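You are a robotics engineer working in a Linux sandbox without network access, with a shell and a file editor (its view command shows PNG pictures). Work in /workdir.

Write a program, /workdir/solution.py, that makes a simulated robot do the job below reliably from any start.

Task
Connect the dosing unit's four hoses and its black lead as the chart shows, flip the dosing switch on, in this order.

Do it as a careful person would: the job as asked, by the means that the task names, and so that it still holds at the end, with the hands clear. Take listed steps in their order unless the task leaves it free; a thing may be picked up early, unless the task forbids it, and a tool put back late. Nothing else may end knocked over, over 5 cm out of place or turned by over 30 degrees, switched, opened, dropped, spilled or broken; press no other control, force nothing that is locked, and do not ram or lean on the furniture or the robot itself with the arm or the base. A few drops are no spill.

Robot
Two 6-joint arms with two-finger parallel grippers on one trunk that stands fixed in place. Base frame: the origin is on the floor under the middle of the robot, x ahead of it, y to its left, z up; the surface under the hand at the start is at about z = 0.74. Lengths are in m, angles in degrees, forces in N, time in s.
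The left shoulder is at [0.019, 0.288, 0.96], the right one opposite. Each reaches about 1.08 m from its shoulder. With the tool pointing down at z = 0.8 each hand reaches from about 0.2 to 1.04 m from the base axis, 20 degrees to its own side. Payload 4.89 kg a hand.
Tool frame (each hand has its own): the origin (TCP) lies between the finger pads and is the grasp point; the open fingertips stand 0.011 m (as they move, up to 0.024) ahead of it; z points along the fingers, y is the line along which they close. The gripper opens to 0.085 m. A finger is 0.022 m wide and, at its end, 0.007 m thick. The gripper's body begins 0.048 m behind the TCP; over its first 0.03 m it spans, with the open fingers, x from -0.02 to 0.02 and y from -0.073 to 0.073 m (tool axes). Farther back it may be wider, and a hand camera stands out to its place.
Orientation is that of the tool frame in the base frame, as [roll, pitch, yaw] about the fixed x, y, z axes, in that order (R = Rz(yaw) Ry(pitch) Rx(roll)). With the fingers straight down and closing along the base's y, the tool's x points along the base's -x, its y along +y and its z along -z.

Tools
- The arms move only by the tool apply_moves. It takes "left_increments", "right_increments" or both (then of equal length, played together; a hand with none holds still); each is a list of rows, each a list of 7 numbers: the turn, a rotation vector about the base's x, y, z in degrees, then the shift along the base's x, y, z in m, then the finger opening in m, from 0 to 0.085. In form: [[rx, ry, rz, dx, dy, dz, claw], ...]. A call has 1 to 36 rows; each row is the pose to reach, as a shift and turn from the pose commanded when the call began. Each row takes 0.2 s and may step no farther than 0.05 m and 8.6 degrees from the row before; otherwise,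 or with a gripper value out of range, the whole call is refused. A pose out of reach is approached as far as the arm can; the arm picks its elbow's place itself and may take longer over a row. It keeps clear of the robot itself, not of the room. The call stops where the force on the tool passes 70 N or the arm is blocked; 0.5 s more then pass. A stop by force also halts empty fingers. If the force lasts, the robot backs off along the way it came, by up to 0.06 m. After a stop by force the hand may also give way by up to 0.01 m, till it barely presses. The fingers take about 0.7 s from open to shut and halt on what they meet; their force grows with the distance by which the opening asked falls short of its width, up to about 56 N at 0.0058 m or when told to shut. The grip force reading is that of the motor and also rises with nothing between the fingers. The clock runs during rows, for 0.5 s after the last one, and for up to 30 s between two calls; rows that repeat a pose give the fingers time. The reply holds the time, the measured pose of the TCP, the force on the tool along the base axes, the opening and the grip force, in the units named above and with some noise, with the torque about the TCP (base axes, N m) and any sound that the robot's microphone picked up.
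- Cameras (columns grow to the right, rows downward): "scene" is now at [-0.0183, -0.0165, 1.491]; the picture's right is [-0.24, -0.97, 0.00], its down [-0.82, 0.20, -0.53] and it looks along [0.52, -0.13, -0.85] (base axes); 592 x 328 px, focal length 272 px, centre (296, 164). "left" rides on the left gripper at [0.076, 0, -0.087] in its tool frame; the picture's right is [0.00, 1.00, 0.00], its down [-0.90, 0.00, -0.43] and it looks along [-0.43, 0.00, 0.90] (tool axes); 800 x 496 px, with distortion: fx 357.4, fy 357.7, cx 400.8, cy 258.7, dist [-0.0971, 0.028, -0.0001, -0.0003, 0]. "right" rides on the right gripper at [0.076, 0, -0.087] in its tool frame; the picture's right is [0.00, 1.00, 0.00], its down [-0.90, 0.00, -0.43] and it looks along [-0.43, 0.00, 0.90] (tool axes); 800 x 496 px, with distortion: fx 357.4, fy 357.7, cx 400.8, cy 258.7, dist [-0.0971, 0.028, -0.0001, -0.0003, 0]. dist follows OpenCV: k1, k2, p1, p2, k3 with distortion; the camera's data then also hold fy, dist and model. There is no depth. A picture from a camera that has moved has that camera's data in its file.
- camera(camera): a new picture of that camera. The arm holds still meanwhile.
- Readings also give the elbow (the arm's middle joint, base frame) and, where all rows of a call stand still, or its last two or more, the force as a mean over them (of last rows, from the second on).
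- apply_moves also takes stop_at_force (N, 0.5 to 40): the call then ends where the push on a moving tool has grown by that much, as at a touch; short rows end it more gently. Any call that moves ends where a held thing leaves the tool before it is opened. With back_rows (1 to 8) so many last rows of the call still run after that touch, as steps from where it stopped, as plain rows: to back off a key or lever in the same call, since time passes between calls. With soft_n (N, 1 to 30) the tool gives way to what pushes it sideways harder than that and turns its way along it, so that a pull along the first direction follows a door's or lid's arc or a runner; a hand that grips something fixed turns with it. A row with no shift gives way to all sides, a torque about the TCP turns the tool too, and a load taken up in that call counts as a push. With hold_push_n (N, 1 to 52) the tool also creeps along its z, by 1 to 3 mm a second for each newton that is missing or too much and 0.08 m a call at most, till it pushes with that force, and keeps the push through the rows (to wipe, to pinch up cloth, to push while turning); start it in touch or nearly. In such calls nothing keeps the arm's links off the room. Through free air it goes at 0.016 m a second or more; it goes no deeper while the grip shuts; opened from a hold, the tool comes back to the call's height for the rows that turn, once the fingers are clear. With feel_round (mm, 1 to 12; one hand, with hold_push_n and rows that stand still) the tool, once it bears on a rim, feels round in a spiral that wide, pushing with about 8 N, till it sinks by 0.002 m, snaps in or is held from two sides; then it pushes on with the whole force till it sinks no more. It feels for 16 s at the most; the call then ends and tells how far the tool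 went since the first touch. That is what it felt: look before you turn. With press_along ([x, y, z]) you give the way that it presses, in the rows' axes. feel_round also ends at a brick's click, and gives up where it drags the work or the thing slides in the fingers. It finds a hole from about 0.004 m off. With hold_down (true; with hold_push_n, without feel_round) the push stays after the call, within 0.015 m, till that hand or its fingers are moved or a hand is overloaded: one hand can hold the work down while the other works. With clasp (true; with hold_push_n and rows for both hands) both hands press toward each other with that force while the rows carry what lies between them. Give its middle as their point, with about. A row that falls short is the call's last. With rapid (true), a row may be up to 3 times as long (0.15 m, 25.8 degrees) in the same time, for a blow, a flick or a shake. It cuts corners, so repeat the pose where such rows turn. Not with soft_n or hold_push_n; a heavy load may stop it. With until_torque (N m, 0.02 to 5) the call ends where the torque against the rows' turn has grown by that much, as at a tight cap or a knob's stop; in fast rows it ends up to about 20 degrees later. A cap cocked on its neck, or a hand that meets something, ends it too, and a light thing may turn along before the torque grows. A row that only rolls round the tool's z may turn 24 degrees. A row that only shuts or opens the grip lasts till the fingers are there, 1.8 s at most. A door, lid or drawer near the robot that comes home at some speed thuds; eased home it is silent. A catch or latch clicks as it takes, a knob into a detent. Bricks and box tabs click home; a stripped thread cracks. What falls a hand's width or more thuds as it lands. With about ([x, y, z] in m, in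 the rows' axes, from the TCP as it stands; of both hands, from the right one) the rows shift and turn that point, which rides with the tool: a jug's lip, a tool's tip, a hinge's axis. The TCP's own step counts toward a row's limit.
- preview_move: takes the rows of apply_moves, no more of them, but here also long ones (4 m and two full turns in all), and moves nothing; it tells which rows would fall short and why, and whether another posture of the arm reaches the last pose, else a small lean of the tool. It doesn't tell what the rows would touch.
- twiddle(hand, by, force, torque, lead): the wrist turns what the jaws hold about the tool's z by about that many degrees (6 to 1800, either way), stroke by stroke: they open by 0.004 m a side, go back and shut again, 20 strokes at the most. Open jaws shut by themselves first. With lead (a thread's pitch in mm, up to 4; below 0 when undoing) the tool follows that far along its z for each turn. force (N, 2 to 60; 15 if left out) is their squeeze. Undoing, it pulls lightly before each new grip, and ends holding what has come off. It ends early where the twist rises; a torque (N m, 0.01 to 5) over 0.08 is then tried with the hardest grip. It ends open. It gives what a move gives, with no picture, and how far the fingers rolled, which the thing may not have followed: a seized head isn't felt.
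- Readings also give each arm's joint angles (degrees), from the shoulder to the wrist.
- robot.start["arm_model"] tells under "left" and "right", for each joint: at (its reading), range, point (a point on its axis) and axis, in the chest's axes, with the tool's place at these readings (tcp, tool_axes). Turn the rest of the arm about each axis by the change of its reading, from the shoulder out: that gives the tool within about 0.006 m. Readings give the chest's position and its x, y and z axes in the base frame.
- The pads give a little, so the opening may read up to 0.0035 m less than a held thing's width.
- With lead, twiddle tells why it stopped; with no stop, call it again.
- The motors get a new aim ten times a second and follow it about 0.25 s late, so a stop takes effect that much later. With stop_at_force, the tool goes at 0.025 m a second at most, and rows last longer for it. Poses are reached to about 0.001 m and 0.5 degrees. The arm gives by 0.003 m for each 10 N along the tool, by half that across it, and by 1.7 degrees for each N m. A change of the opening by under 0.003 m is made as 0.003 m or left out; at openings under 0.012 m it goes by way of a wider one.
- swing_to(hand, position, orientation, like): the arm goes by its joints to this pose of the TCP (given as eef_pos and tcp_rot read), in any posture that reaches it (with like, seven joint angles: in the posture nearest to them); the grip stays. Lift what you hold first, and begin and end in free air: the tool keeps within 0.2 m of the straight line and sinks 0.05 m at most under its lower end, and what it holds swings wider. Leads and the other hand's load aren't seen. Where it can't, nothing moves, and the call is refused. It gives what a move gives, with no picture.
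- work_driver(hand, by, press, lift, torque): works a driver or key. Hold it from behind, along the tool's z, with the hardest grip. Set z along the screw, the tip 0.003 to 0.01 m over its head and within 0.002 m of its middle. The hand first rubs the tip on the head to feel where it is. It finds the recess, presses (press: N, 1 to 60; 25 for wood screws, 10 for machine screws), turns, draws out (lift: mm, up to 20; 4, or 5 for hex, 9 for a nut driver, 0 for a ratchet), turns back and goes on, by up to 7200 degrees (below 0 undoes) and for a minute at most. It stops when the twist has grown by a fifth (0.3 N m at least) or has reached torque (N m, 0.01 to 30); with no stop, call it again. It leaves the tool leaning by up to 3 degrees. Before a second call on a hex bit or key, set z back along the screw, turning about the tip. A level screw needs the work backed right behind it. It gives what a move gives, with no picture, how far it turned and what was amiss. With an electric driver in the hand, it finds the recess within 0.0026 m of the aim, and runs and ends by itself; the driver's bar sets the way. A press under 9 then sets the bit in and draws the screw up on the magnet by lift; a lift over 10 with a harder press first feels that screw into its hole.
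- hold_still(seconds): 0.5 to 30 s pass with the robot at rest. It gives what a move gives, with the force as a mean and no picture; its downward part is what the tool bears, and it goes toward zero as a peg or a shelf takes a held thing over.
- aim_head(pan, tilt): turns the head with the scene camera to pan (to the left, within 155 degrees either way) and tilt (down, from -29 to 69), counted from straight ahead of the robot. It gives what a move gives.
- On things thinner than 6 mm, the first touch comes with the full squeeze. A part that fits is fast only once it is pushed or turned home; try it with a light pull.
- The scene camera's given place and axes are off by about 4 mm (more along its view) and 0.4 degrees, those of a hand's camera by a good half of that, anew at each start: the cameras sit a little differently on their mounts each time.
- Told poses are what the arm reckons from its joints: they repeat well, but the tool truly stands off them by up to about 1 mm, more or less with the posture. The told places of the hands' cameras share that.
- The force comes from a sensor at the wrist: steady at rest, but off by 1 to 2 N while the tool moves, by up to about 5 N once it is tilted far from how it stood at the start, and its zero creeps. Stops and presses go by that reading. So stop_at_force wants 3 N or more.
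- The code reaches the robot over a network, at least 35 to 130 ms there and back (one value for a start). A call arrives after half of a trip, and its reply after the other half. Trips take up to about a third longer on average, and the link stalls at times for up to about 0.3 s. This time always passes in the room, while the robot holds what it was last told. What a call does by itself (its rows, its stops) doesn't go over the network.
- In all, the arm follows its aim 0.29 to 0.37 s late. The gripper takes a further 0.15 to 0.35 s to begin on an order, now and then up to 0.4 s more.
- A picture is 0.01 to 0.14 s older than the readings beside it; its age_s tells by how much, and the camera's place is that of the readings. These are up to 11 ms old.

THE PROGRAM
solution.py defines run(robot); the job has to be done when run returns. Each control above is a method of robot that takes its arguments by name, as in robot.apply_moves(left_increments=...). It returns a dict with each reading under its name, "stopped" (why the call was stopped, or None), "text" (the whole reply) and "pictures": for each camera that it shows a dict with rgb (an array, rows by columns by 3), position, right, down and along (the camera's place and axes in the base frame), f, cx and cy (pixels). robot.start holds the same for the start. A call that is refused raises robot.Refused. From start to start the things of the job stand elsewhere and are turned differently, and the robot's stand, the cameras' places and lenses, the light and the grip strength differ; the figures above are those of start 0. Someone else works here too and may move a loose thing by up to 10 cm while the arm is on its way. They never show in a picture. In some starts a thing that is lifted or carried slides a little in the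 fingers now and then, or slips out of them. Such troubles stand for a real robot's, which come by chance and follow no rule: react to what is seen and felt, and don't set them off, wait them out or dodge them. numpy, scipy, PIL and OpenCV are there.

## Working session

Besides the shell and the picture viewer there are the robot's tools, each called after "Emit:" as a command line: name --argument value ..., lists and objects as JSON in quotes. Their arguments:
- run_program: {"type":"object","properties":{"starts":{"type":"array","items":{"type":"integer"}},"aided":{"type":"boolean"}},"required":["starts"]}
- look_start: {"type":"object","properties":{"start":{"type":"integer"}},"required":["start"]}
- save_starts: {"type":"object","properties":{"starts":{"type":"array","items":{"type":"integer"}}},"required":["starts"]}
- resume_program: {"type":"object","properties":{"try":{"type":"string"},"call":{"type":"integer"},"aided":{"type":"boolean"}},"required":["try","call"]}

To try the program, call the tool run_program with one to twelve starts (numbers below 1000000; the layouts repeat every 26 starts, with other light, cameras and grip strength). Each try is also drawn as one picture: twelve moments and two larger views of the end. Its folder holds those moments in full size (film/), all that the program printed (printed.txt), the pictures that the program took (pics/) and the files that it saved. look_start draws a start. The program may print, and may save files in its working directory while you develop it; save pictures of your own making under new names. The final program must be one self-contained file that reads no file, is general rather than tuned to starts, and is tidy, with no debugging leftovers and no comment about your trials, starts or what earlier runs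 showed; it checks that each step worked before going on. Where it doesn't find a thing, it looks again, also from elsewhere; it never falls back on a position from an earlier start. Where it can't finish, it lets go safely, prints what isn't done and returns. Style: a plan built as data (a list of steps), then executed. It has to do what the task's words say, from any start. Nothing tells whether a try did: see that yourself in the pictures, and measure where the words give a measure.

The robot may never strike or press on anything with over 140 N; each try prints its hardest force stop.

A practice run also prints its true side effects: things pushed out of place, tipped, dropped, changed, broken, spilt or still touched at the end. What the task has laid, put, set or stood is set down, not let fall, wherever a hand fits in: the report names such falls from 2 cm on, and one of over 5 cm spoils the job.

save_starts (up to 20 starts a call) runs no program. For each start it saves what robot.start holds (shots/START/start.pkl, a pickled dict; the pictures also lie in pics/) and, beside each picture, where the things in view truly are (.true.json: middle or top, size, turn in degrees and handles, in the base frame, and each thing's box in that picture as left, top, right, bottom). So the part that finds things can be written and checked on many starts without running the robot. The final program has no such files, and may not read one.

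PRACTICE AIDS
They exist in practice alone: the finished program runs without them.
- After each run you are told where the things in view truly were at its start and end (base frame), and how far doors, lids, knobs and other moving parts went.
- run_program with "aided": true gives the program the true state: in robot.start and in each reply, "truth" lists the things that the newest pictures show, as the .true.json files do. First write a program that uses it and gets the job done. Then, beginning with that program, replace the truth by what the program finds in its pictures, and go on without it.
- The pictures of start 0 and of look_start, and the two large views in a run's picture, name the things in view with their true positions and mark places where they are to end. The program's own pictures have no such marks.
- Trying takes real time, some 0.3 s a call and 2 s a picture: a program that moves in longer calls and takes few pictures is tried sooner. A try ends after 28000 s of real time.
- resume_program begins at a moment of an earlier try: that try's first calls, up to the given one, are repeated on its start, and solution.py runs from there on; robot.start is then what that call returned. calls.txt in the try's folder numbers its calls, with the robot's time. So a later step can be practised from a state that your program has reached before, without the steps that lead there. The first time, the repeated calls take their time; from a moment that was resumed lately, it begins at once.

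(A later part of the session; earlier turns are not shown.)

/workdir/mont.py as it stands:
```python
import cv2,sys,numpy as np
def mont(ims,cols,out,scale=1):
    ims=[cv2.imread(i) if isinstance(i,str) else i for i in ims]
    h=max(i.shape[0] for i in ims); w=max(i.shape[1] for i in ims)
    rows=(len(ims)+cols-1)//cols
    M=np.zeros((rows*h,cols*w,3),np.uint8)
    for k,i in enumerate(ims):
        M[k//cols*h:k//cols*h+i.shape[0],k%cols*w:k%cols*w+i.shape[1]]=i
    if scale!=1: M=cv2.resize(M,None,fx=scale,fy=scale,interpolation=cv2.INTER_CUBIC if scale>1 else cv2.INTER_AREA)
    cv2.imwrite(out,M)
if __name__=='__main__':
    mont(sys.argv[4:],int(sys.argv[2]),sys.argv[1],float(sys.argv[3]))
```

```bash
cd /workdir && ls && cat build.sh && cat src/a_head.py src/c_motion.py
```

```text
__pycache__
build.sh
exp1.py
exp2.py
exp3.py
exp_base.py
geo.py
lib.py
mont.py
pics
runs
shots
solution.py
src
start0
t1.py
t2.py
t3.py
t4.py
v
#!/bin/bash
cd /workdir; cat src/[a-y]_*.py src/z_dev.py $1 > solution.py; python3 -m py_compile solution.py && wc -l solution.py
"""Connect a dosing unit's four hoses and its probe lead as its chart shows, then switch it on."""
from dataclasses import dataclass, field

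import cv2
import numpy as np
from scipy.spatial.transform import Rotation

X, Y, Z = np.eye(3)

# The bench and the things on it (m).
TABLE = 0.74
TABLE_DEPTH = 0.285            # free top between the fronts of the boxes and the near edge
BODY_RADIUS = 0.0085           # of a coupling or plug, which is held by its body
TUBE_RADIUS = 0.0035
COLLAR_END = 0.0235            # from the middle of the body back to where the tube begins
BODY_END = 0.0135              # from the middle of the body to either of its ends
TIP = {'red': 0.0275, 'blue': 0.0275, 'black': 0.0435}
HOSE_LENGTH = 0.42
HOSE_COUNT = {'red': 2, 'blue': 2, 'black': 1}
LYING = TABLE + BODY_RADIUS
SOCKET_HEIGHT = TABLE + 0.0445
DISC_RADIUS = 0.013

# Each socket's colour and its distance to the left of the dosing switch.
SOCKETS = {
    'detergent pack OUT': ('red', 0.408),
    'rinse aid pack OUT': ('blue', 0.307),
    'detergent IN': ('red', 0.208),
    'detergent OUT': ('red', 0.160),
    'rinse aid IN': ('blue', 0.103),
    'rinse aid OUT': ('blue', 0.055),
    'unit PROBE': ('black', 0.0),
    'injector WASH': ('red', -0.091),
    'injector RINSE': ('blue', -0.146),
    'injector PROBE': ('black', -0.201),
}
PACKS = ('detergent pack OUT', 'rinse aid pack OUT')

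# The hands.
HANDS = ('left', 'right')
WIDE_OPEN = 0.085
AJAR = 0.03
TILT = 23.0                    # lean away from the nose that keeps the gripper off the tall packs
SEAT = np.array([-0.0029, 0.0, 0.0218])       # the middle of a held body, in tool axes
NOSE = np.array([-np.cos(np.radians(TILT)), 0.0, np.sin(np.radians(TILT))])
TRAVEL_HEIGHT = TABLE + 0.21
NEAREST_WRIST, FARTHEST_WRIST = 0.287, 0.89


class Trouble(Exception):
    """A step has not worked out; the job looks again and tries anew."""


def unit(vector):
    return vector / np.linalg.norm(vector, axis=-1, keepdims=True)


def heading(yaw):
    """The level unit vectors that point at these angles (degrees) from the base's x."""
    angle = np.radians(yaw)
    return np.stack([np.cos(angle), np.sin(angle), np.zeros_like(angle)], axis=-1)


def yaw_of(vector):
    return np.degrees(np.arctan2(vector[1], vector[0]))


def at_height(point, z):
    return np.array([point[0], point[1], z])


# ---------------------------------------------------------------- the arms

@dataclass(eq=False)
class Pose:
    """A tool pose. The fingers point down, tilted toward the yaw, and close across it."""
    position: np.ndarray
    yaw: float = 0.0
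    tilt: float = 0.0
    roll: float = 0.0

    @property
    def turn(self):
        return (Rotation.from_euler('ZYX', [self.yaw, -self.tilt, self.roll], degrees=True)
                * Rotation.from_euler('y', 180, degrees=True))

    @property
    def angles(self):
        return np.array([self.yaw, self.tilt, self.roll])

    def to_base(self, points):
        return self.position + points @ self.turn.as_matrix().T

    def to_tool(self, points):
        return (points - self.position) @ self.turn.as_matrix()

    def shifted(self, shift):
        return Pose(self.position + shift, *self.angles)

    def raised_to(self, z):
        return Pose(at_height(self.position, z), *self.angles)

    def toward(self, other, part):
        return Pose(self.position + part * (other.position - self.position),
                    *(self.angles + part * (other.angles - self.angles)))


def holding(centre, yaw, pitch=0.0, seat=SEAT):
    """The tool pose at which a held end has its body at this centre and points this way."""
    pose = Pose(np.zeros(3), yaw, TILT + pitch)
    return pose.shifted(centre - pose.to_base(seat))


class Arms:
    """Both arms, moved by absolute poses, with their latest readings."""

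    def __init__(self, robot):
        self.robot = robot
        self.state = robot.start
        self.opening = {hand: min(self.width(hand), WIDE_OPEN) for hand in HANDS}
        self.camera_shift = {hand: np.zeros(3) for hand in HANDS}
        self.base = {hand: np.array(robot.start['arm_model'][hand]['point'][0]) for hand in HANDS}
        self.heard = []

    def pose(self, hand):
        turn = (Rotation.from_euler('xyz', self.state[hand + '_tcp_rot'], degrees=True)
                * Rotation.from_euler('y', 180, degrees=True))
        yaw, pitch, roll = turn.as_euler('ZYX', degrees=True)
        return Pose(np.array(self.state[hand + '_eef_pos'], float), yaw, -pitch, roll)

    def width(self, hand):
        return self.state[hand + '_grip_width']

    def force(self, hand):
        return np.array(self.state.get(hand + '_mean force', self.state[hand + '_force']), float)

    def wrist(self, hand, pose):
        """Where the wrist stands at this pose, seen from above and from the arm's base."""
        return (pose.to_base(-0.242 * Z) - self.base[hand])[:2]

    def skirt(self, hand, pose):
        """The pose, moved ahead as far as is needed to keep the wrist off the arm's own base."""
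        ahead, aside = self.wrist(hand, pose)
        if abs(aside) >= NEAREST_WRIST:
            return pose
        return pose.shifted(max(np.sqrt(NEAREST_WRIST ** 2 - aside ** 2) - ahead, 0) * X)

    def reaches(self, hand, pose):
        return NEAREST_WRIST < np.linalg.norm(self.wrist(hand, pose)) < FARTHEST_WRIST

    def look(self, hand):
        picture = self.robot.camera(camera=hand)['pictures'][hand]
        return View(picture, self.pose(hand).turn.apply(self.camera_shift[hand]))

    def play(self, rows, **options):
        """One call of apply_moves; rows holds each moving hand's turns and shifts."""
        increments = {hand + '_increments': [[*map(float, row), self.opening[hand]] for row in steps]
                      for hand, steps in rows.items()}
        self.state = self.robot.apply_moves(**increments, **options)
        self.heard += [line for line in self.state['text'].splitlines() if line.startswith('heard:')]
        return not self.state['stopped']

    def rows_to(self, hand, poses):
        start = self.pose(hand)
        back = start.turn.inv()
        return [[*(pose.turn * back).as_rotvec(degrees=True), *(pose.position - start.position)]
                for pose in poses]

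    def follow(self, paths, pace=0.04, **options):
        """Move each hand through its poses, leg by leg together. Tells whether nothing stopped it."""
        tracks = {hand: [self.pose(hand)] for hand in paths}
        for leg in range(max(map(len, paths.values()))):
            legs = {hand: (tracks[hand][-1], path[min(leg, len(path) - 1)]) for hand, path in paths.items()}
            count = int(max(max(np.linalg.norm(goal.position - start.position) / pace,
                                np.linalg.norm(goal.angles - start.angles) / 7)
                            for start, goal in legs.values())) + 1
            for hand, (start, goal) in legs.items():
                tracks[hand] += [self.skirt(hand, start.toward(goal, (k + 1) / count)) for k in range(count)]
        tracks = {hand: track[1:] + track[-1:] for hand, track in tracks.items()}
        while any(tracks.values()):
            count = min(next((k for k, pose in enumerate(track[:36])
                              if np.linalg.norm(pose.angles - self.pose(hand).angles) > 120), 36)
                        for hand, track in tracks.items())
            if not self.play({hand: self.rows_to(hand, track[:count]) for hand, track in tracks.items()},
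                             **options):
                return False
            tracks = {hand: track[count:] for hand, track in tracks.items()}
        return True

    def move(self, paths, pace=0.04):
        """Like follow, through what should be free air: not to arrive is a trouble."""
        free = self.follow(paths, pace)
        for hand, path in paths.items():
            if not free or np.linalg.norm(self.pose(hand).position - path[-1].position) > 0.008:
                raise Trouble(f'the {hand} hand did not get where it was sent')

    def travel(self, goals):
        """Take empty hands to their goals, over everything that stands on the table."""
        paths = {}
        for hand, goal in goals.items():
            start = self.pose(hand)
            paths[hand] = [start.raised_to(max(start.position[2], TRAVEL_HEIGHT)),
                           goal.raised_to(max(goal.position[2], TRAVEL_HEIGHT)), goal]
        self.move(paths)

    def grip(self, hands, opening):
        self.opening.update(dict.fromkeys(hands, opening))
        self.play({hand: [[0] * 6] for hand in hands})
```

```bash
cd /workdir && cat src/b_vision.py
```

```text
# ---------------------------------------------------------------- pictures

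class View:
    """A hand camera's picture, with the means to look up points of the room in it."""

    FINGER_ROW = 0.1           # below this slope from the camera's axis the fingers hide the room

    def __init__(self, picture, shift=0.0):
        self.eye = np.array(picture['position'], float) + shift
        self.axes = np.array([picture[name] for name in ('right', 'down', 'along')], float)
        self.focal = np.array([picture['f'], picture.get('fy', picture['f'])], float)
        self.centre = np.array([picture['cx'], picture['cy']], float)
        self.dist = np.array(picture.get('dist', np.zeros(5)), float)
        rgb = cv2.GaussianBlur(np.asarray(picture['rgb'], np.float32), (0, 0), 0.6)
        pixels = rgb.reshape(-1, 3)[::7]
        grey = np.ptp(pixels, axis=1) < 0.35 * pixels.max(axis=1)
        cast = np.median(pixels[grey], axis=0) + 1 if grey.any() else np.ones(3)
        r, g, b = np.moveaxis(rgb * (cast.mean() / cast).astype(np.float32), 2, 0)
        dark = -np.log(np.maximum(np.maximum(r, g), b) + 8)
        self.layers = {
            'red': np.clip((r - np.maximum(g, b)) / (r + 20), 0, 1),
            'blue': np.clip((b - np.maximum(r, 0.6 * g)) / (b + 20), 0, 1),
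            'black': 1.5 * dark - 0.75 * cv2.GaussianBlur(dark, (0, 0), 5),
            'white': 0.7 * np.log(np.minimum(np.minimum(r, g), b) + 20),
        }

    def slopes(self, points):
        local = (points - self.eye) @ self.axes.T
        return local[..., :2] / np.maximum(local[..., 2:], 1e-3)

    def project(self, points):
        slopes = np.clip(self.slopes(points), -3, 3)
        x, y = slopes[..., 0], slopes[..., 1]
        k1, k2, p1, p2, k3 = self.dist
        r2 = x * x + y * y
        radial = 1 + r2 * (k1 + r2 * (k2 + r2 * k3))
        bent = np.stack([x * radial + 2 * p1 * x * y + p2 * (r2 + 2 * x * x),
                         y * radial + 2 * p2 * x * y + p1 * (r2 + 2 * y * y)], axis=-1)
        return bent * self.focal + self.centre

    def sees(self, points):
        pixel = self.project(points)
        size = np.array(self.layers['red'].shape[::-1])
        inside = ((pixel > 2) & (pixel < size - 3)).all(axis=-1)
        return inside & (self.slopes(points)[..., 1] < self.FINGER_ROW)

    def sample(self, layer, points):
        """The values of a layer at a two-dimensional array of points."""
        return cv2.remap(self.layers[layer], self.project(points).astype(np.float32), None,
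                         cv2.INTER_LINEAR, borderMode=cv2.BORDER_REPLICATE)

    def pixel_size(self, point):
        return np.linalg.norm(point - self.eye) / self.focal[0]


def disc(diameter):
    return cv2.getStructuringElement(cv2.MORPH_ELLIPSE, (diameter, diameter))


def maximise(score, spreads, rounds, count=240):
    """Search round zero for the offsets that score(offsets, stage) likes best, coarse to fine."""
    random = np.random.default_rng(0)
    best, spread = np.zeros(len(spreads)), np.array(spreads, float)
    for stage in np.linspace(0, 1, rounds):
        trials = best + spread * random.standard_normal((count, len(best)))
        trials[0] = best
        elite = trials[np.argsort(-score(trials, stage))[:count // 12]]
        best, spread = elite.mean(axis=0), 0.35 * spread + 0.8 * elite.std(axis=0)
    return best, float(score(best[None], 1.0)[0])


def camera_shift(sightings):
    """How far a camera sits off its told place (tool axes), from where its open fingers show."""
    tip, half, gap, thick = 0.011, 0.0105, WIDE_OPEN / 2, 0.007
    edges = []
    for way in (-1, 1):
        edges += [(half, way * (gap + y), tip - 0.0003, 0.8, 0, 0.6) for y in (0.002, 0.0035, 0.005)]
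        edges += [(x, way * gap, tip, 0, -0.9 * way, 0.45) for x in np.linspace(-0.007, 0.007, 4)]
        edges += [(-half, way * gap, z, -0.6, -0.8 * way, 0) for z in np.linspace(-0.022, 0.007, 5)]
        edges += [(half, way * (gap + thick), z, 0.3, 0.95 * way, 0) for z in (0.005, 0.007, 0.009)]
    points, outward = np.split(np.array(edges), 2, axis=1)

    def score(offsets, stage):
        margin = (0.003 - 0.0025 * stage) * outward
        steps = [view.sample('black', pose.to_base(points - offsets[:, None] - margin))
                 - view.sample('black', pose.to_base(points - offsets[:, None] + margin))
                 for view, pose in sightings]
        return np.tanh(np.array(steps) / 1.5).mean(axis=(0, 2))

    shift, clarity = maximise(score, [0.002, 0.002, 0.003], 8)
    return shift if clarity > 0.25 and np.linalg.norm(shift) < 0.012 else np.zeros(3)


# ---------------------------------------------------------------- sockets

def socket_score(view, colour, centres, margin):
    """How well a disc with a dark hole, facing the robot, shows at each of these centres."""
    angles = np.radians(np.arange(0, 360, 15))
    ring = np.outer(np.cos(angles), Y) + np.outer(np.sin(angles), Z)

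    def circle(layer, radius):
        return view.sample(layer, centres[:, None] + radius * ring)

    rim = circle(colour, DISC_RADIUS - margin) - circle(colour, DISC_RADIUS + margin)
    if colour == 'black':
        return np.tanh(rim / 0.35).mean(axis=1)
    hole = circle(colour, 0.0085) - circle(colour, 0.003)
    return 0.8 * np.tanh(rim / 0.5).mean(axis=1) + 0.2 * np.tanh(hole / 0.4).mean(axis=1)


def fit_socket(view, colour, guess, reach):
    """The socket's mouth within reach of the guess, and how clearly it shows."""
    steps = np.arange(-reach, reach + 1e-6, 0.002)
    grid = guess + (steps[:, None, None] * X + steps[None, :, None] * Y).reshape(-1, 3)
    start = grid[np.argmax(socket_score(view, colour, grid, 0.003))]
    fine = 1.5 * view.pixel_size(start)

    def score(offsets, stage):
        return socket_score(view, colour, start + offsets @ [X, Y], 0.003 + stage * (fine - 0.003))

    offset, clarity = maximise(score, [0.002, 0.0015], 5, 120)
    return start + offset @ [X, Y], clarity


def find_row(views):
    """The point of the boxes' fronts under the switch, from the pattern of coloured sockets."""
    step = 0.003
    xs, ys = np.arange(0.3, 0.9, step), np.arange(-0.8, 0.7, step)
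    grid = np.stack(np.broadcast_arrays(xs[:, None], ys[None], SOCKET_HEIGHT), axis=-1)
    clarity = {}
    for colour in ('red', 'blue'):
        clarity[colour] = np.zeros(grid.shape[:2], np.float32)
        for view in views:
            near = cv2.dilate(view.sample(colour, grid), disc(7)) > 0.3
            rows, columns = np.nonzero(near & view.sees(grid))
            for part in np.array_split(np.arange(len(rows)), len(rows) // 8000 + 1):
                if len(part):
                    cells = rows[part], columns[part]
                    found = socket_score(view, colour, grid[cells], 0.003)
                    clarity[colour][cells] = np.maximum(clarity[colour][cells], found)
        clarity[colour] = cv2.dilate(clarity[colour], disc(3))
    fixed = [socket for name, socket in SOCKETS.items() if name not in PACKS and socket[0] != 'black']
    pattern = np.mean([np.roll(clarity[colour], -round(left / step), axis=1)
                       for colour, left in fixed], axis=0)
    pattern = cv2.GaussianBlur(pattern, (0, 0), 0.8)
    cell = np.unravel_index(np.argmax(pattern), pattern.shape)
    return grid[cell] if pattern[cell] > 0.3 else None


# ---------------------------------------------------------------- couplings and plugs

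def edge_model(colour):
    """The edges of a coupling or plug, as groups of points: (layer, sign of the step, points).

    A point is: place along the axis, radius when seen from behind, radius when seen from ahead,
    angle round the axis from the line of sight, and the way across the edge (sideways, lengthways).
    A sign of 0 stands for an edge that may be lighter or darker than what lies beside it.
    """
    def side(first, last, count, radius, ways=(-1, 1)):
        return [(s, radius, radius, 90 * way, way, 0)
                for s in np.linspace(first, last, count) for way in ways]

    def rim(s, behind, ahead, angles, way):
        return [(s, behind, ahead, angle, 0, way) for angle in angles]

    body, collar, nose, pin = BODY_RADIUS - 0.0002, 0.00525, 0.00475, 0.00275
    groups = [(colour, 1, side(-0.011, 0.011, 7, body, [way])) for way in (-1, 1)]
    if colour == 'black':
        groups += [(colour, 1, side(-0.0225, -0.019, 2, collar) + side(-0.040, -0.029, 3, pin)),
                   (colour, 1, rim(BODY_END, body, -body, (-45, -30, 30, 45), 1)),
                   (colour, 1, rim(BODY_END + 0.001, body, pin, (-10, 0, 10), 1)),
                   (colour, 0, side(0.026, 0.041, 4, pin) + rim(TIP[colour], pin, -pin, (0,), 1))]
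    else:
        groups += [(colour, 1, side(-0.036, -0.029, 3, TUBE_RADIUS)
                    + rim(-COLLAR_END, TUBE_RADIUS, collar, (-15, 15), 1)),
                   (colour, 1, rim(BODY_END, body, nose, (-20, 0, 20), 1)),
                   (colour, 1, rim(-BODY_END, collar, body, (-25, 0, 25), -1)),
                   ('white', 0, side(-0.022, -0.018, 2, collar) + side(0.0195, 0.0245, 2, nose)
                    + rim(-BODY_END, collar, body, (-15, 15), 1) + rim(BODY_END, body, nose, (-10, 10), 1))]
    return [(layer, sign, np.array(points).T) for layer, sign, points in groups]


EDGES = {colour: edge_model(colour) for colour in TIP}


@dataclass(eq=False)
class End:
    """A coupling or plug: the middle of its body, the way its nose points, how clearly it shows."""
    colour: str
    centre: np.ndarray
    axis: np.ndarray
    clarity: float = 0.0


def end_score(view, colour, centres, axes, margin):
    """How well the edges of a coupling or plug show at each of these poses."""
    sight = unit(view.eye - centres)
    across = unit(np.cross(axes, sight))
    facing = np.cross(across, axes)
    slant = np.sum(axes * sight, axis=1, keepdims=True)
    stretch = 1 / np.maximum(np.sqrt(1 - slant ** 2), 0.4)
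    merits = []
    for layer, sign, (s, behind, ahead, angle, sideways, lengthways) in EDGES[colour]:
        radius = np.where(slant < 0, behind, ahead)
        middle = (centres[:, None] + s[:, None] * axes[:, None]
                  + (radius * np.sin(np.radians(angle)))[..., None] * across[:, None]
                  + (radius * np.cos(np.radians(angle)))[..., None] * facing[:, None])
        out = margin * (sideways[:, None] * across[:, None] + lengthways[:, None] * (stretch * axes)[:, None])
        step = view.sample(layer, middle - out) - view.sample(layer, middle + out)
        merits.append(np.tanh((step if sign else np.abs(step)) / 0.35).mean(axis=1))
    return 0.6 * np.mean(merits, axis=0) + 0.4 * np.min(merits, axis=0)


def fit_end(views, guess, shift, turn, lift=0.0, nod=0.0):
    """Refine an end's pose; the arguments tell how far off the guess may be (m and degrees)."""
    left = unit(np.cross(Z, guess.axis))
    up = np.cross(guess.axis, left)
    level = np.cross(left, Z)

    def poses(offsets):
        return (guess.centre + offsets[:, :3] @ [level, left, Z],
                unit(guess.axis + np.radians(offsets[:, 3:]) @ [left, up]))

    def score(offsets, stage):
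        margins = [0.003 + stage * (1.3 * view.pixel_size(guess.centre) - 0.003) for view in views]
        return np.mean([end_score(view, guess.colour, *poses(offsets), margin)
                        for view, margin in zip(views, margins)], axis=0)

    offset, clarity = maximise(score, [shift, shift, lift, turn, nod], 8)
    centres, axes = poses(offset[None])
    return End(guess.colour, centres[0], axes[0], clarity)


def search_end(view, colour, near, yaws, reach):
    """The best fitting end that lies on the table within reach of a point, at one of these yaws."""
    steps = np.arange(-reach, reach + 1e-6, 0.003)
    dx, dy, yaw = (values.ravel() for values in np.meshgrid(steps, steps, yaws))
    centres = at_height(near, LYING) + np.outer(dx, X) + np.outer(dy, Y)
    scores = end_score(view, colour, centres, heading(yaw), 0.003)
    best = np.argmax(scores)
    if scores[best] < 0.35:
        return End(colour, centres[best], heading(yaw[best]))
    turned = np.argmax(np.where(heading(yaw) @ heading(yaw[best]) < 0, scores, -1))
    return max((fit_end([view], End(colour, centres[k], heading(yaw[k])), 0.002, 6)
                for k in {best, turned} if scores[k] > scores[best] - 0.3), key=lambda end: end.clarity)


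# ---------------------------------------------------------------- the table top

@dataclass(eq=False)
class Hose:
    """A hose or lead: its free ends (the right one first) and the course of its tube."""
    colour: str
    ends: list
    path: np.ndarray = field(default_factory=lambda: np.zeros((0, 3)))


class TableMap:
    """The top of the table as the given views show it, and the hoses that lie on it."""

    STEP = 0.0015
    CLEAR_END = 0.45

    def __init__(self, views, row, free):
        """free(points) tells where on the table a loose hose can lie."""
        self.views = views
        self.origin = np.array([row[0] - TABLE_DEPTH - 0.04, row[1] - 0.34, TABLE + TUBE_RADIUS])
        rows, columns = np.mgrid[:round(0.6 / self.STEP), :round(1.6 / self.STEP)]
        self.grid = self.origin + self.STEP * (rows[..., None] * X + columns[..., None] * Y)
        distances = np.array([np.where(view.sees(self.grid),
                                       np.linalg.norm(self.grid - view.eye, axis=-1), np.inf)
                              for view in views])
        self.source = distances.argmin(axis=0)
        self.valid = np.isfinite(distances.min(axis=0)) & free(self.grid)
        self.tubes, self.bodies = {}, {}
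        for colour in TIP:
            layers = [view.sample(colour, self.grid) for view in views]
            self.tubes[colour] = self.merge(
                [np.tanh(cv2.morphologyEx(layer, cv2.MORPH_TOPHAT, disc(11)) / 0.35) for layer in layers])
            self.bodies[colour] = self.merge(
                [cv2.erode(cv2.morphologyEx(layer, cv2.MORPH_TOPHAT, disc(23)), disc(7)) for layer in layers])
        coloured = cv2.dilate(np.maximum(self.tubes['red'], self.tubes['blue']), disc(5))
        self.tubes['black'] *= 1 - 0.7 * coloured
        self.bodies['black'] *= np.maximum(self.bodies['red'], self.bodies['blue']) < 0.1

    def merge(self, maps):
        return np.where(self.valid, np.choose(self.source, maps), 0).astype(np.float32)

    def lookup(self, values, points):
        cells = np.rint((points - self.origin)[..., :2] / self.STEP).astype(int)
        cells = np.clip(cells, 0, np.array(values.shape) - 1)
        return values[cells[..., 0], cells[..., 1]]

    def ends(self, colour):
        """All ends of this colour that show, the clearest first."""
        thick = cv2.GaussianBlur(self.bodies[colour], (0, 0), 1.5)
        peaks = np.argwhere((thick == cv2.dilate(thick, disc(13))) & (thick > 0.15))
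        peaks = sorted(map(tuple, peaks), key=lambda cell: -thick[cell])[:16]
        found = [search_end(view, colour, self.grid[cell], np.arange(0, 360, 12), 0.012)
                 for cell in peaks for view in self.views if view.sees(self.grid[cell])]
        ends = []
        for end in sorted(found, key=lambda end: -end.clarity):
            if end.clarity > self.CLEAR_END and all(
                    np.linalg.norm(end.centre - other.centre) > 0.015 for other in ends):
                ends.append(end)
        return ends

    def follow(self, end, others):
        """Follow the tube from an end. Gives its likeliest course and those to the other ends."""
        pace, turns = 0.006, np.arange(-21, 22, 7.0)
        paths = at_height(end.centre - COLLAR_END * end.axis, self.origin[2])[None, None]
        yaws, scores = np.array([yaw_of(-end.axis)]), np.zeros(1)
        likeliest, joins = (0.0, paths[0]), {}
        for count in range(1, round(1.12 * HOSE_LENGTH / pace)):
            parent, turn = (values.ravel() for values in np.meshgrid(np.arange(len(yaws)), turns))
            yaws = yaws[parent] + turn
            ahead = pace * heading(yaws)
            tips = paths[parent, -1] + ahead
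            seen = np.mean([self.lookup(self.tubes[end.colour], tips - part * ahead)
                            for part in (0, 0.5)], axis=0)
            scores = scores[parent] + seen - 0.35 - 0.35 * (turn / turns[-1]) ** 2
            order = np.argsort(-scores)
            states = np.column_stack([tips[order, :2] / 0.002, yaws[order] / 10]).round()
            keep = order[np.sort(np.unique(states, axis=0, return_index=True)[1])[:300]]
            paths = np.concatenate([paths[parent[keep]], tips[keep, None]], axis=1)
            yaws, scores = yaws[keep], scores[keep]
            if count * pace <= HOSE_LENGTH and scores[0] > likeliest[0]:
                likeliest = scores[0], paths[0]
            for other in others if count * pace > 0.88 * HOSE_LENGTH else ():
                gap = (paths[:, -1] - (other.centre - COLLAR_END * other.axis))[:, :2]
                meets = np.flatnonzero((np.linalg.norm(gap, axis=1) < 0.007)
                                       & (heading(yaws) @ other.axis > 0.75))
                if len(meets):
                    merit = scores[meets[0]] / count - 3 * abs(count * pace - HOSE_LENGTH)
                    if merit > joins.get(other, (0.0,))[0]:
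                        joins[other] = merit, paths[meets[0]]
        return likeliest[1], joins

    def hoses(self, colours, ignore):
        """The hoses of these colours that have a free end; ignore(end) leaves ends out."""
        ends = {colour: self.ends(colour) for colour in ('red', 'blue')}
        if 'black' in colours:
            ends['black'] = [plug for plug in self.ends('black') if all(
                np.linalg.norm(plug.centre - end.centre - part * end.axis) > 0.0135
                for end in ends['red'] + ends['blue'] for part in (-0.03, -0.015, 0, 0.015))][:6]
        return [hose for colour in colours for hose in self.join(
            [end for end in ends[colour] if not ignore(end)])[:HOSE_COUNT[colour]]]

    def join(self, ends):
        """Pair ends of one colour up by their tubes; the surest hoses come first."""
        traces = {end: self.follow(end, [other for other in ends if other is not end]) for end in ends}
        pairs = [(merit * end.clarity * other.clarity, end, other, path)
                 for end in ends for other, (merit, path) in traces[end][1].items()]
        hoses = []
        for _, end, other, path in sorted(pairs, key=lambda pair: -pair[0]):
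            if end in ends and other in ends:
                ends = [left for left in ends if left not in (end, other)]
                forward = end.centre[1] < other.centre[1]
                hoses.append(Hose(end.colour, [end, other], path) if forward
                             else Hose(end.colour, [other, end], path[::-1]))
        return hoses + [Hose(end.colour, [end], traces[end][0]) for end in ends
                        if end.clarity > 0.65 and len(traces[end][0]) > 8]
```

```bash
cd /workdir && cat src/d_job.py src/z_dev.py exp2.py lib.py
```

```text
# ---------------------------------------------------------------- the job

class Job:
    def __init__(self, robot):
        self.arms = Arms(robot)
        self.row = None
        self.plugged = {}
        self.lanes = [0.58, 0.515, 0.45, 0.385, 0.32]

    def spot(self, left, out, z=LYING):
        """The point so far to the left of the switch and so far out from the boxes' fronts."""
        return at_height(self.row + left * Y - out * X, z)

    def rest(self, hand):
        return Pose(np.array([0.40, -0.50 if hand == 'right' else 0.50, TABLE + 0.29]))

    def find_unit(self):
        arms = self.arms
        arms.grip(HANDS, WIDE_OPEN)
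        sightings = {hand: [(arms.look(hand), arms.pose(hand))] for hand in HANDS}
        arms.travel({'left': Pose(np.array([0.36, 0.12, TABLE + 0.29]), 0, 25),
                     'right': Pose(np.array([0.36, -0.25, TABLE + 0.29]), 0, 25)})
        views = {hand: arms.look(hand) for hand in HANDS}
        for hand in HANDS:
            arms.camera_shift[hand] = camera_shift(sightings[hand] + [(views[hand], arms.pose(hand))])
            views[hand].eye += arms.pose(hand).turn.apply(arms.camera_shift[hand])
        self.row = find_row(list(views.values()))
        found = [fit_socket(views['left' if left > 0 else 'right'], colour, self.row + left * Y, 0.01)[0] - left * Y
                 for name, (colour, left) in SOCKETS.items() if name not in PACKS]
        self.row = np.median(found, axis=0)
        log('row', self.row, arms.camera_shift)

    def on_table(self, points):
        left, out = points[..., 1] - self.row[1], self.row[0] - points[..., 0]
        return ((out > 0.008) | (left > 0.47)) & (out < TABLE_DEPTH + 0.015) & (left > -0.285)

    def survey(self, lefts, colours=tuple(TIP)):
        views = []
        for left in lefts:
            x = self.row[0] - 0.074 if left < 0.6 else 0.53
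            self.arms.travel({'right': self.rest('right'),
                              'left': Pose(np.array([x, self.row[1] + left, TABLE + 0.29]), 0, -12)})
            views.append(self.arms.look('left'))
        table = TableMap(views, self.row, self.on_table)
        hoses = table.hoses(colours, self.is_plugged)
        draw(table, hoses)
        return hoses

    def is_plugged(self, end):
        return self.row[0] - end.centre[0] < 0.035 and abs(yaw_of(end.axis)) < 20

    def take(self, ends):
        arms = self.arms
        arms.opening.update(dict.fromkeys(ends, AJAR))
        arms.travel({hand: holding(end.centre + 0.06 * Z, yaw_of(end.axis)) for hand, end in ends.items()})
        goals = {}
        for hand, end in ends.items():
            seen = search_end(arms.look(hand), end.colour, end.centre,
                              yaw_of(end.axis) + np.arange(-24, 25, 6), 0.015)
            log('take', hand, end.colour, seen.centre, seen.centre - end.centre, yaw_of(seen.axis), seen.clarity)
            if seen.clarity < 0.4:
                raise Trouble('the end is not where it lay')
            goals[hand] = holding(seen.centre, yaw_of(seen.axis))
        arms.move({hand: [goal.shifted(0.02 * Z)] for hand, goal in goals.items()}, 0.025)
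        arms.follow({hand: [goal] for hand, goal in goals.items()}, 0.005, stop_at_force=6)
        for hand, goal in goals.items():
            log('down', hand, arms.pose(hand).position - goal.position)
        arms.grip(ends, 0.0)
        for hand in ends:
            if abs(arms.width(hand) - 2 * BODY_RADIUS) > 0.0025:
                raise Trouble('the fingers missed the end')

    def lay_down(self, hand):
        arms = self.arms
        pose = arms.pose(hand)
        arms.follow({hand: [holding(at_height(pose.to_base(SEAT), LYING + 0.0005), pose.yaw)]}, 0.005,
                    stop_at_force=6)
        arms.grip([hand], AJAR)

    def park(self, hose):
        arms = self.arms
        self.take({'left': hose.ends[-1]})
        lane = self.lanes.pop(0)
        start = arms.pose('left').shifted(0.025 * Z)
        gate = 0.40
        left = max(start.position[1] - self.row[1] + 0.12, 0.6)
        z = LYING + 0.025
        arms.move({'left': [start, holding(np.array([gate, self.row[1] + left, z]), 90),
                            holding(np.array([lane, self.row[1] + 0.85, z]), 90),
                            holding(np.array([lane, self.row[1] + 1.2, z - 0.015]), 90)]}, 0.03)
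        self.lay_down('left')

    def lay_out(self, hose):
        arms = self.arms
        self.take({'left': hose.ends[0]})
        start = arms.pose('left').shifted(0.04 * Z)
        out = self.row[0] - 0.41
        arms.move({'left': [start, holding(self.spot(0.52, out, LYING + 0.05), -90),
                            holding(self.spot(0.30, out, LYING + 0.06), -90),
                            holding(self.spot(0.16, 0.21, LYING + 0.05), -90),
                            holding(self.spot(0.13, 0.22, LYING + 0.01), -90)]}, 0.03)
        self.lay_down('left')

    def carry(self, colour, sockets):
        arms = self.arms
        mouths = {hand: self.spot(SOCKETS[name][1], 0, SOCKET_HEIGHT) for hand, name in sockets.items()}
        way = {'left': 1, 'right': -1}
        high = SOCKET_HEIGHT + 0.08
        start = {hand: arms.pose(hand) for hand in HANDS}
        middle = np.mean([pose.to_base(SEAT) for pose in start.values()], axis=0)
        goal = at_height(np.mean(list(mouths.values()), axis=0) - (TIP[colour] + 0.022) * X, high)
        paths = {hand: [holding(at_height(start[hand].to_base(SEAT) - 0.012 * way[hand] * Y, high), start[hand].yaw)]
                 for hand in HANDS}
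        for part in (0.33, 0.67, 1.0):
            angle = 90 * part
            half = 0.5 * 0.45 * np.sin(np.radians(angle)) / np.radians(angle)
            centre = at_height(middle + part * (goal - middle), high)
            for hand in HANDS:
                paths[hand].append(holding(centre + way[hand] * half * Y, way[hand] * (90 - angle)))
        for hand in HANDS:
            paths[hand].append(holding(at_height(goal + way[hand] * 0.145 * Y, high), 0))
        arms.move(paths, 0.03)
        seats = {}
        for hand in HANDS:
            view, pose = arms.look(hand), arms.pose(hand)
            mouths[hand], clarity = fit_socket(view, colour, mouths[hand], 0.012)
            guess = End(colour, pose.to_base(SEAT), pose.turn.apply(NOSE))
            for args in ((0.002, 1, 0, 0), (0.002, 1, 0.002, 3)):
                end = fit_end([view], guess, *args)
                log('held', hand, (end.centre - guess.centre) * 1000, np.degrees(end.axis - guess.axis), end.clarity)
            seats[hand] = SEAT
            log('socket', hand, mouths[hand] - self.spot(SOCKETS[sockets[hand]][1], 0, SOCKET_HEIGHT), clarity)
        front = {hand: holding(mouths[hand] - (TIP[colour] + 0.006) * X, 0, 0, seats[hand]) for hand in HANDS}
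        arms.move({hand: [front[hand].shifted(-0.012 * X + 0.02 * Z), front[hand].shifted(-0.004 * X)] for hand in HANDS}, 0.015)
        arms.move({hand: [front[hand]] for hand in HANDS})
        return front

    def push_home(self, hand, colour, front):
        arms = self.arms
        arms.play({hand: [[0] * 6] * 2})
        zero = arms.force(hand)
        arms.heard.clear()
        for _ in range(40):
            pose, force = arms.pose(hand), arms.force(hand) - zero
            tip = pose.to_base(SEAT + TIP[colour] * NOSE)
            log('push', hand, (tip - front.to_base(SEAT + TIP[colour] * NOSE) - 0.006 * X) * 1000, force, pose.angles, arms.heard)
            if arms.heard or -force[0] > 45:
                break
            turn = Rotation.from_rotvec(0.7 * (front.turn * pose.turn.inv()).as_rotvec())
            lever = pose.position - tip
            shift = np.array([0.002, 0.6 * force[1] / 6700, 0.6 * force[2] / 4000]) + turn.apply(lever) - lever
            arms.play({hand: [[*turn.as_rotvec(degrees=True), *shift]]})
        for _ in range(4):
            pose, force = arms.pose(hand), arms.force(hand) - zero
            log('ease', hand, pose.position - front.position, force, pose.angles)
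            if force[0] > -5:
                break
            turn = Rotation.from_rotvec(0.7 * (front.turn * pose.turn.inv()).as_rotvec())
            arms.play({hand: [[*turn.as_rotvec(degrees=True), (force[0] + 2) / 5000, 0, 0]]})
        arms.grip([hand], AJAR)


import time as _time
np.set_printoptions(precision=4, suppress=True, linewidth=250)
_LOG = []
def log(*a):
    with open('log.txt', 'a') as f:
        f.write(' '.join(str(x) for x in a) + '\n')
_N = [0]
def draw(table, hoses):
    im = np.zeros(table.grid.shape[:2] + (3,), np.uint8)
    for k, v in enumerate(table.views):
        part = cv2.remap(v.rgb, v.project(table.grid).astype(np.float32), None, cv2.INTER_LINEAR)
        im[(table.source == k) & v.sees(table.grid)] = part[(table.source == k) & v.sees(table.grid)]
    im = np.ascontiguousarray(im[:, :, ::-1])
    px = lambda P: np.int32((np.atleast_2d(P) - table.origin)[:, 1::-1] / table.STEP)
    for k, h in enumerate(hoses):
        col = [(0, 255, 0), (255, 0, 255), (0, 255, 255), (255, 255, 0), (0, 140, 255)][k % 5]
        cv2.polylines(im, [px(h.path)], False, col, 1)
        for e in h.ends:
            a, b = px(np.array([e.centre, e.centre + 0.035 * e.axis]))
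            cv2.arrowedLine(im, tuple(map(int, a)), tuple(map(int, b)), col, 1)
            cv2.putText(im, '%.2f' % e.clarity, (int(a[0]) - 10, int(a[1]) - 9), 0, 0.35, col, 1)
    _N[0] += 1
    cv2.imwrite('map%02d.png' % _N[0], im)
    log('map', _N[0], [(h.colour, [(np.round(e.centre[:2], 3).tolist(), round(yaw_of(e.axis))) for e in h.ends]) for h in hoses])
_init = View.__init__
def _vinit(self, picture, shift=0.0):
    _init(self, picture, shift); self.rgb = np.asarray(picture['rgb'])
View.__init__ = _vinit
class Spy:
    def __init__(s, robot):
        s.robot = robot; s.start = robot.start; s.Refused = robot.Refused; s.n = 0; s.t0 = _time.time()
    def __getattr__(s, name):
        def call(**kw):
            s.n += 1
            r = getattr(s.robot, name)(**kw)
            if name == 'camera':
                log('#%d camera %s' % (s.n, kw['camera'])); return r
            hands = [h for h in HANDS if h + '_increments' in kw] or HANDS
            extra = [l for l in r['text'].split('\n') if l.startswith(('heard', 'stop'))]
            log('#%d t%.1f rt%.0f' % (s.n, r['clock'], _time.time() - s.t0), *['%s %s %s F%s w%s' % (h[0], r[h + '_eef_pos'], r[h + '_tcp_rot'], r[h + '_force'], r[h + '_grip_width']) for h in hands], *[e[:110] for e in extra])
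            return r
        return call
def run(robot):
    robot=Spy(robot)
    j=Job(robot); j.find_unit(); a=j.arms
    H=j.survey([0.15],['red']); j.lanes=[0.30]; j.park(H[0])
    for colour,rs,ls in [('red','injector WASH','detergent OUT'),('blue','injector RINSE','rinse aid OUT')]:
        H=[h for h in j.survey([0.95],[colour]) if len(h.ends)==2]
        j.lay_out(min(H,key=lambda h:h.ends[0].centre[0]))
        H=[h for h in j.survey([0.35],[colour]) if len(h.ends)==2]
        h=min(H,key=lambda h:h.ends[0].centre[1])
        a.travel({'left':Pose(np.array([0.4,0.5,1.0]),45,0)})
        j.take({'right':h.ends[0],'left':h.ends[1]})
        front=j.carry(colour,{'left':ls,'right':rs})
        robot.camera(camera='scene')
        for hand in ('right','left'): j.push_home(hand,colour,front[hand])
        a.look('left'); a.look('right')
        a.move({h:[a.pose(h).shifted(np.array([-0.015,0,0.05]))] for h in HANDS},0.015)
    j.survey([0.1],['red'])
    print('done',robot.n,j.arms.state['clock'],_time.time()-robot.t0)
import glob,json,os,sys,time
import numpy as np, cv2
np.set_printoptions(precision=4,suppress=True,linewidth=200)
exec(''.join(open(f).read() for f in sorted(glob.glob('/workdir/src/[a-y]_*.py'))))
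from geo import load
from mont import mont
def V(f):
    p=load(f); v=View(p); v.bgr=p['rgb'][:,:,::-1].copy(); return v
def draw_end(im,v,e,col=(0,255,0),k=1):
    a,b,c=v.project(np.array([e.centre-COLLAR_END*e.axis,e.centre+TIP[e.colour]*e.axis,e.centre]))*k+(k-1)/2
    cv2.line(im,tuple(np.int32(a*16)),tuple(np.int32(b*16)),col,1,cv2.LINE_AA,4); cv2.circle(im,tuple(np.int32(b*16)),32,col,-1,cv2.LINE_AA,4)
    cv2.putText(im,'%.2f'%e.clarity,(int(c[0])-12,int(c[1])-10),0,0.4,(0,255,255),1)
def draw_hose(im,v,h,col):
    cv2.polylines(im,[np.int32(v.project(h.path))],False,col,1,cv2.LINE_AA)
    for e in h.ends: draw_end(im,v,e,col)
```

```bash
cd /workdir && sed -i 's/np.array(\[0.36, 0.12, TABLE + 0.29\]), 0, 25)/np.array([0.40, 0.12, TABLE + 0.29]), 0, 22)/; s/np.array(\[0.36, -0.25, TABLE + 0.29\]), 0, 25)/np.array([0.40, -0.22, TABLE + 0.29]), 0, 22)/' src/d_job.py && grep -n "TABLE + 0.29" src/d_job.py && ./build.sh exp2.py && ls runs runs/011_start7 && tail -5 runs/011_start7/calls.txt
```

```text
17:        return Pose(np.array([0.40, -0.50 if hand == 'right' else 0.50, TABLE + 0.29]))
23:        arms.travel({'left': Pose(np.array([0.40, 0.12, TABLE + 0.29]), 0, 22),
24:                     'right': Pose(np.array([0.40, -0.22, TABLE + 0.29]), 0, 22)})
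44:                              'left': Pose(np.array([x, self.row[1] + left, TABLE + 0.29]), 0, -12)})
796 solution.py
runs:
002_start1
004_start0
005_start0
006_start0
007_start0
008_start0
009_start0
010_start26
010_start27
010_start28
010_start29
010_start30
010_start31
010_start32
010_start33
010_start34
010_start35
010_start36
010_start37
011_start0
011_start7
012_start7
013_start0
014_start7

runs/011_start7:
calls.txt
film
film.png
log.txt
map01.png
map02.png
map03.png
map04.png
map05.png
pics
printed.txt
solution.py
52 129.6 s apply_moves
53 134.4 s apply_moves
54 134.5 s camera
55 139.5 s apply_moves
56 139.6 s camera
```

View /workdir/start0/pics/000_scene.png

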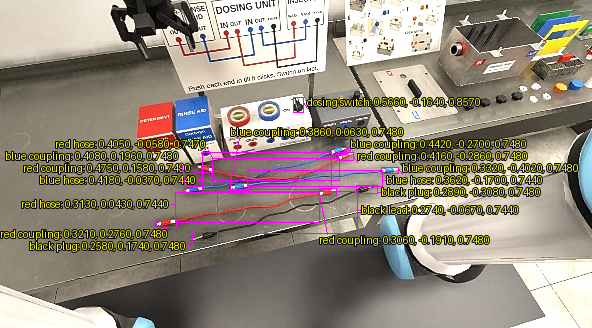

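Emit:
resume_program --try "011_start7" --call 55

```text
start 7: the program crashed; ended at 300 s after 103 calls; force stops 0; side effects: none; picture: runs/015_start7/film.png
truly, at the start (base frame, m): red hose middle [0.434, 0.031, 0.744]; red coupling middle [0.409, 0.263, 0.748], turned 14.0 degrees; red coupling middle [0.457, -0.202, 0.748], turned -174.0 degrees; blue hose middle [0.329, 0.05, 0.744]; blue coupling middle [0.314, 0.283, 0.748], turned 4.0 degrees; blue coupling middle [0.343, -0.183, 0.748], turned 11.0 degrees; red hose middle [0.283, 0.025, 0.744]; red coupling middle [0.272, 0.258, 0.748], turned 4.0 degrees; red coupling middle [0.287, -0.209, 0.748], turned 177.0 degrees; blue hose middle [0.377, -0.054, 0.744]; blue coupling middle [0.359, 0.179, 0.748], turned 18.0 degrees; blue coupling middle [0.368, -0.287, 0.748], turned 174.0 degrees; black lead middle [0.309, -0.102, 0.744]; black plug middle [0.305, 0.139, 0.748], turned 177.0 degrees; black plug middle [0.321, -0.344, 0.748], turned 2.0 degrees; dosing switch middle [0.566, -0.114, 0.857], turned to 0.0 degrees (shut 0.0, open 90.0)
truly, at the end (base frame, m): red hose middle [0.304, 0.856, 0.744]; red coupling middle [0.313, 0.622, 0.749], turned -177.0 degrees; blue hose middle [0.317, 0.237, 0.744]; blue coupling middle [0.377, 0.463, 0.749], turned -17.0 degrees; blue coupling middle [0.282, 0.007, 0.748], turned 178.0 degrees; red hose middle [0.384, -0.079, 0.76]; red coupling middle [0.493, 0.047, 0.784], turned 77.0 degrees; red coupling middle [0.489, -0.205, 0.783], turned -112.0 degrees; blue hose middle [0.439, 0.857, 0.744]; blue coupling middle [0.427, 0.624, 0.749], turned 178.0 degrees; black lead middle [0.476, 0.786, 0.744]; black plug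 middle [0.455, 0.546, 0.749], turned -4.0 degrees; dosing switch middle [0.566, -0.114, 0.857], turned to 0.0 degrees (shut 0.0, open 90.0); detergent pack middle [0.564, 0.296, 0.822], turned -90.0 degrees; rinse aid pack middle [0.564, 0.195, 0.822], turned -90.0 degrees
truly, parts that move: dosing switch turns from 0 (shut) to 90 (open) degrees: 0 at the start, 0 to 0 on the way, 0 at the end
Traceback (most recent call last):
  File "solution.py", line 789, in run
    j.take({'right':h.ends[0],'left':h.ends[1]})
    ~~~~~~^^^^^^^^^^^^^^^^^^^^^^^^^^^^^^^^^^^^^^
  File "solution.py", line 636, in take
    raise Trouble('the end is not where it lay')
<run_path>.Trouble: the end is not where it lay
```

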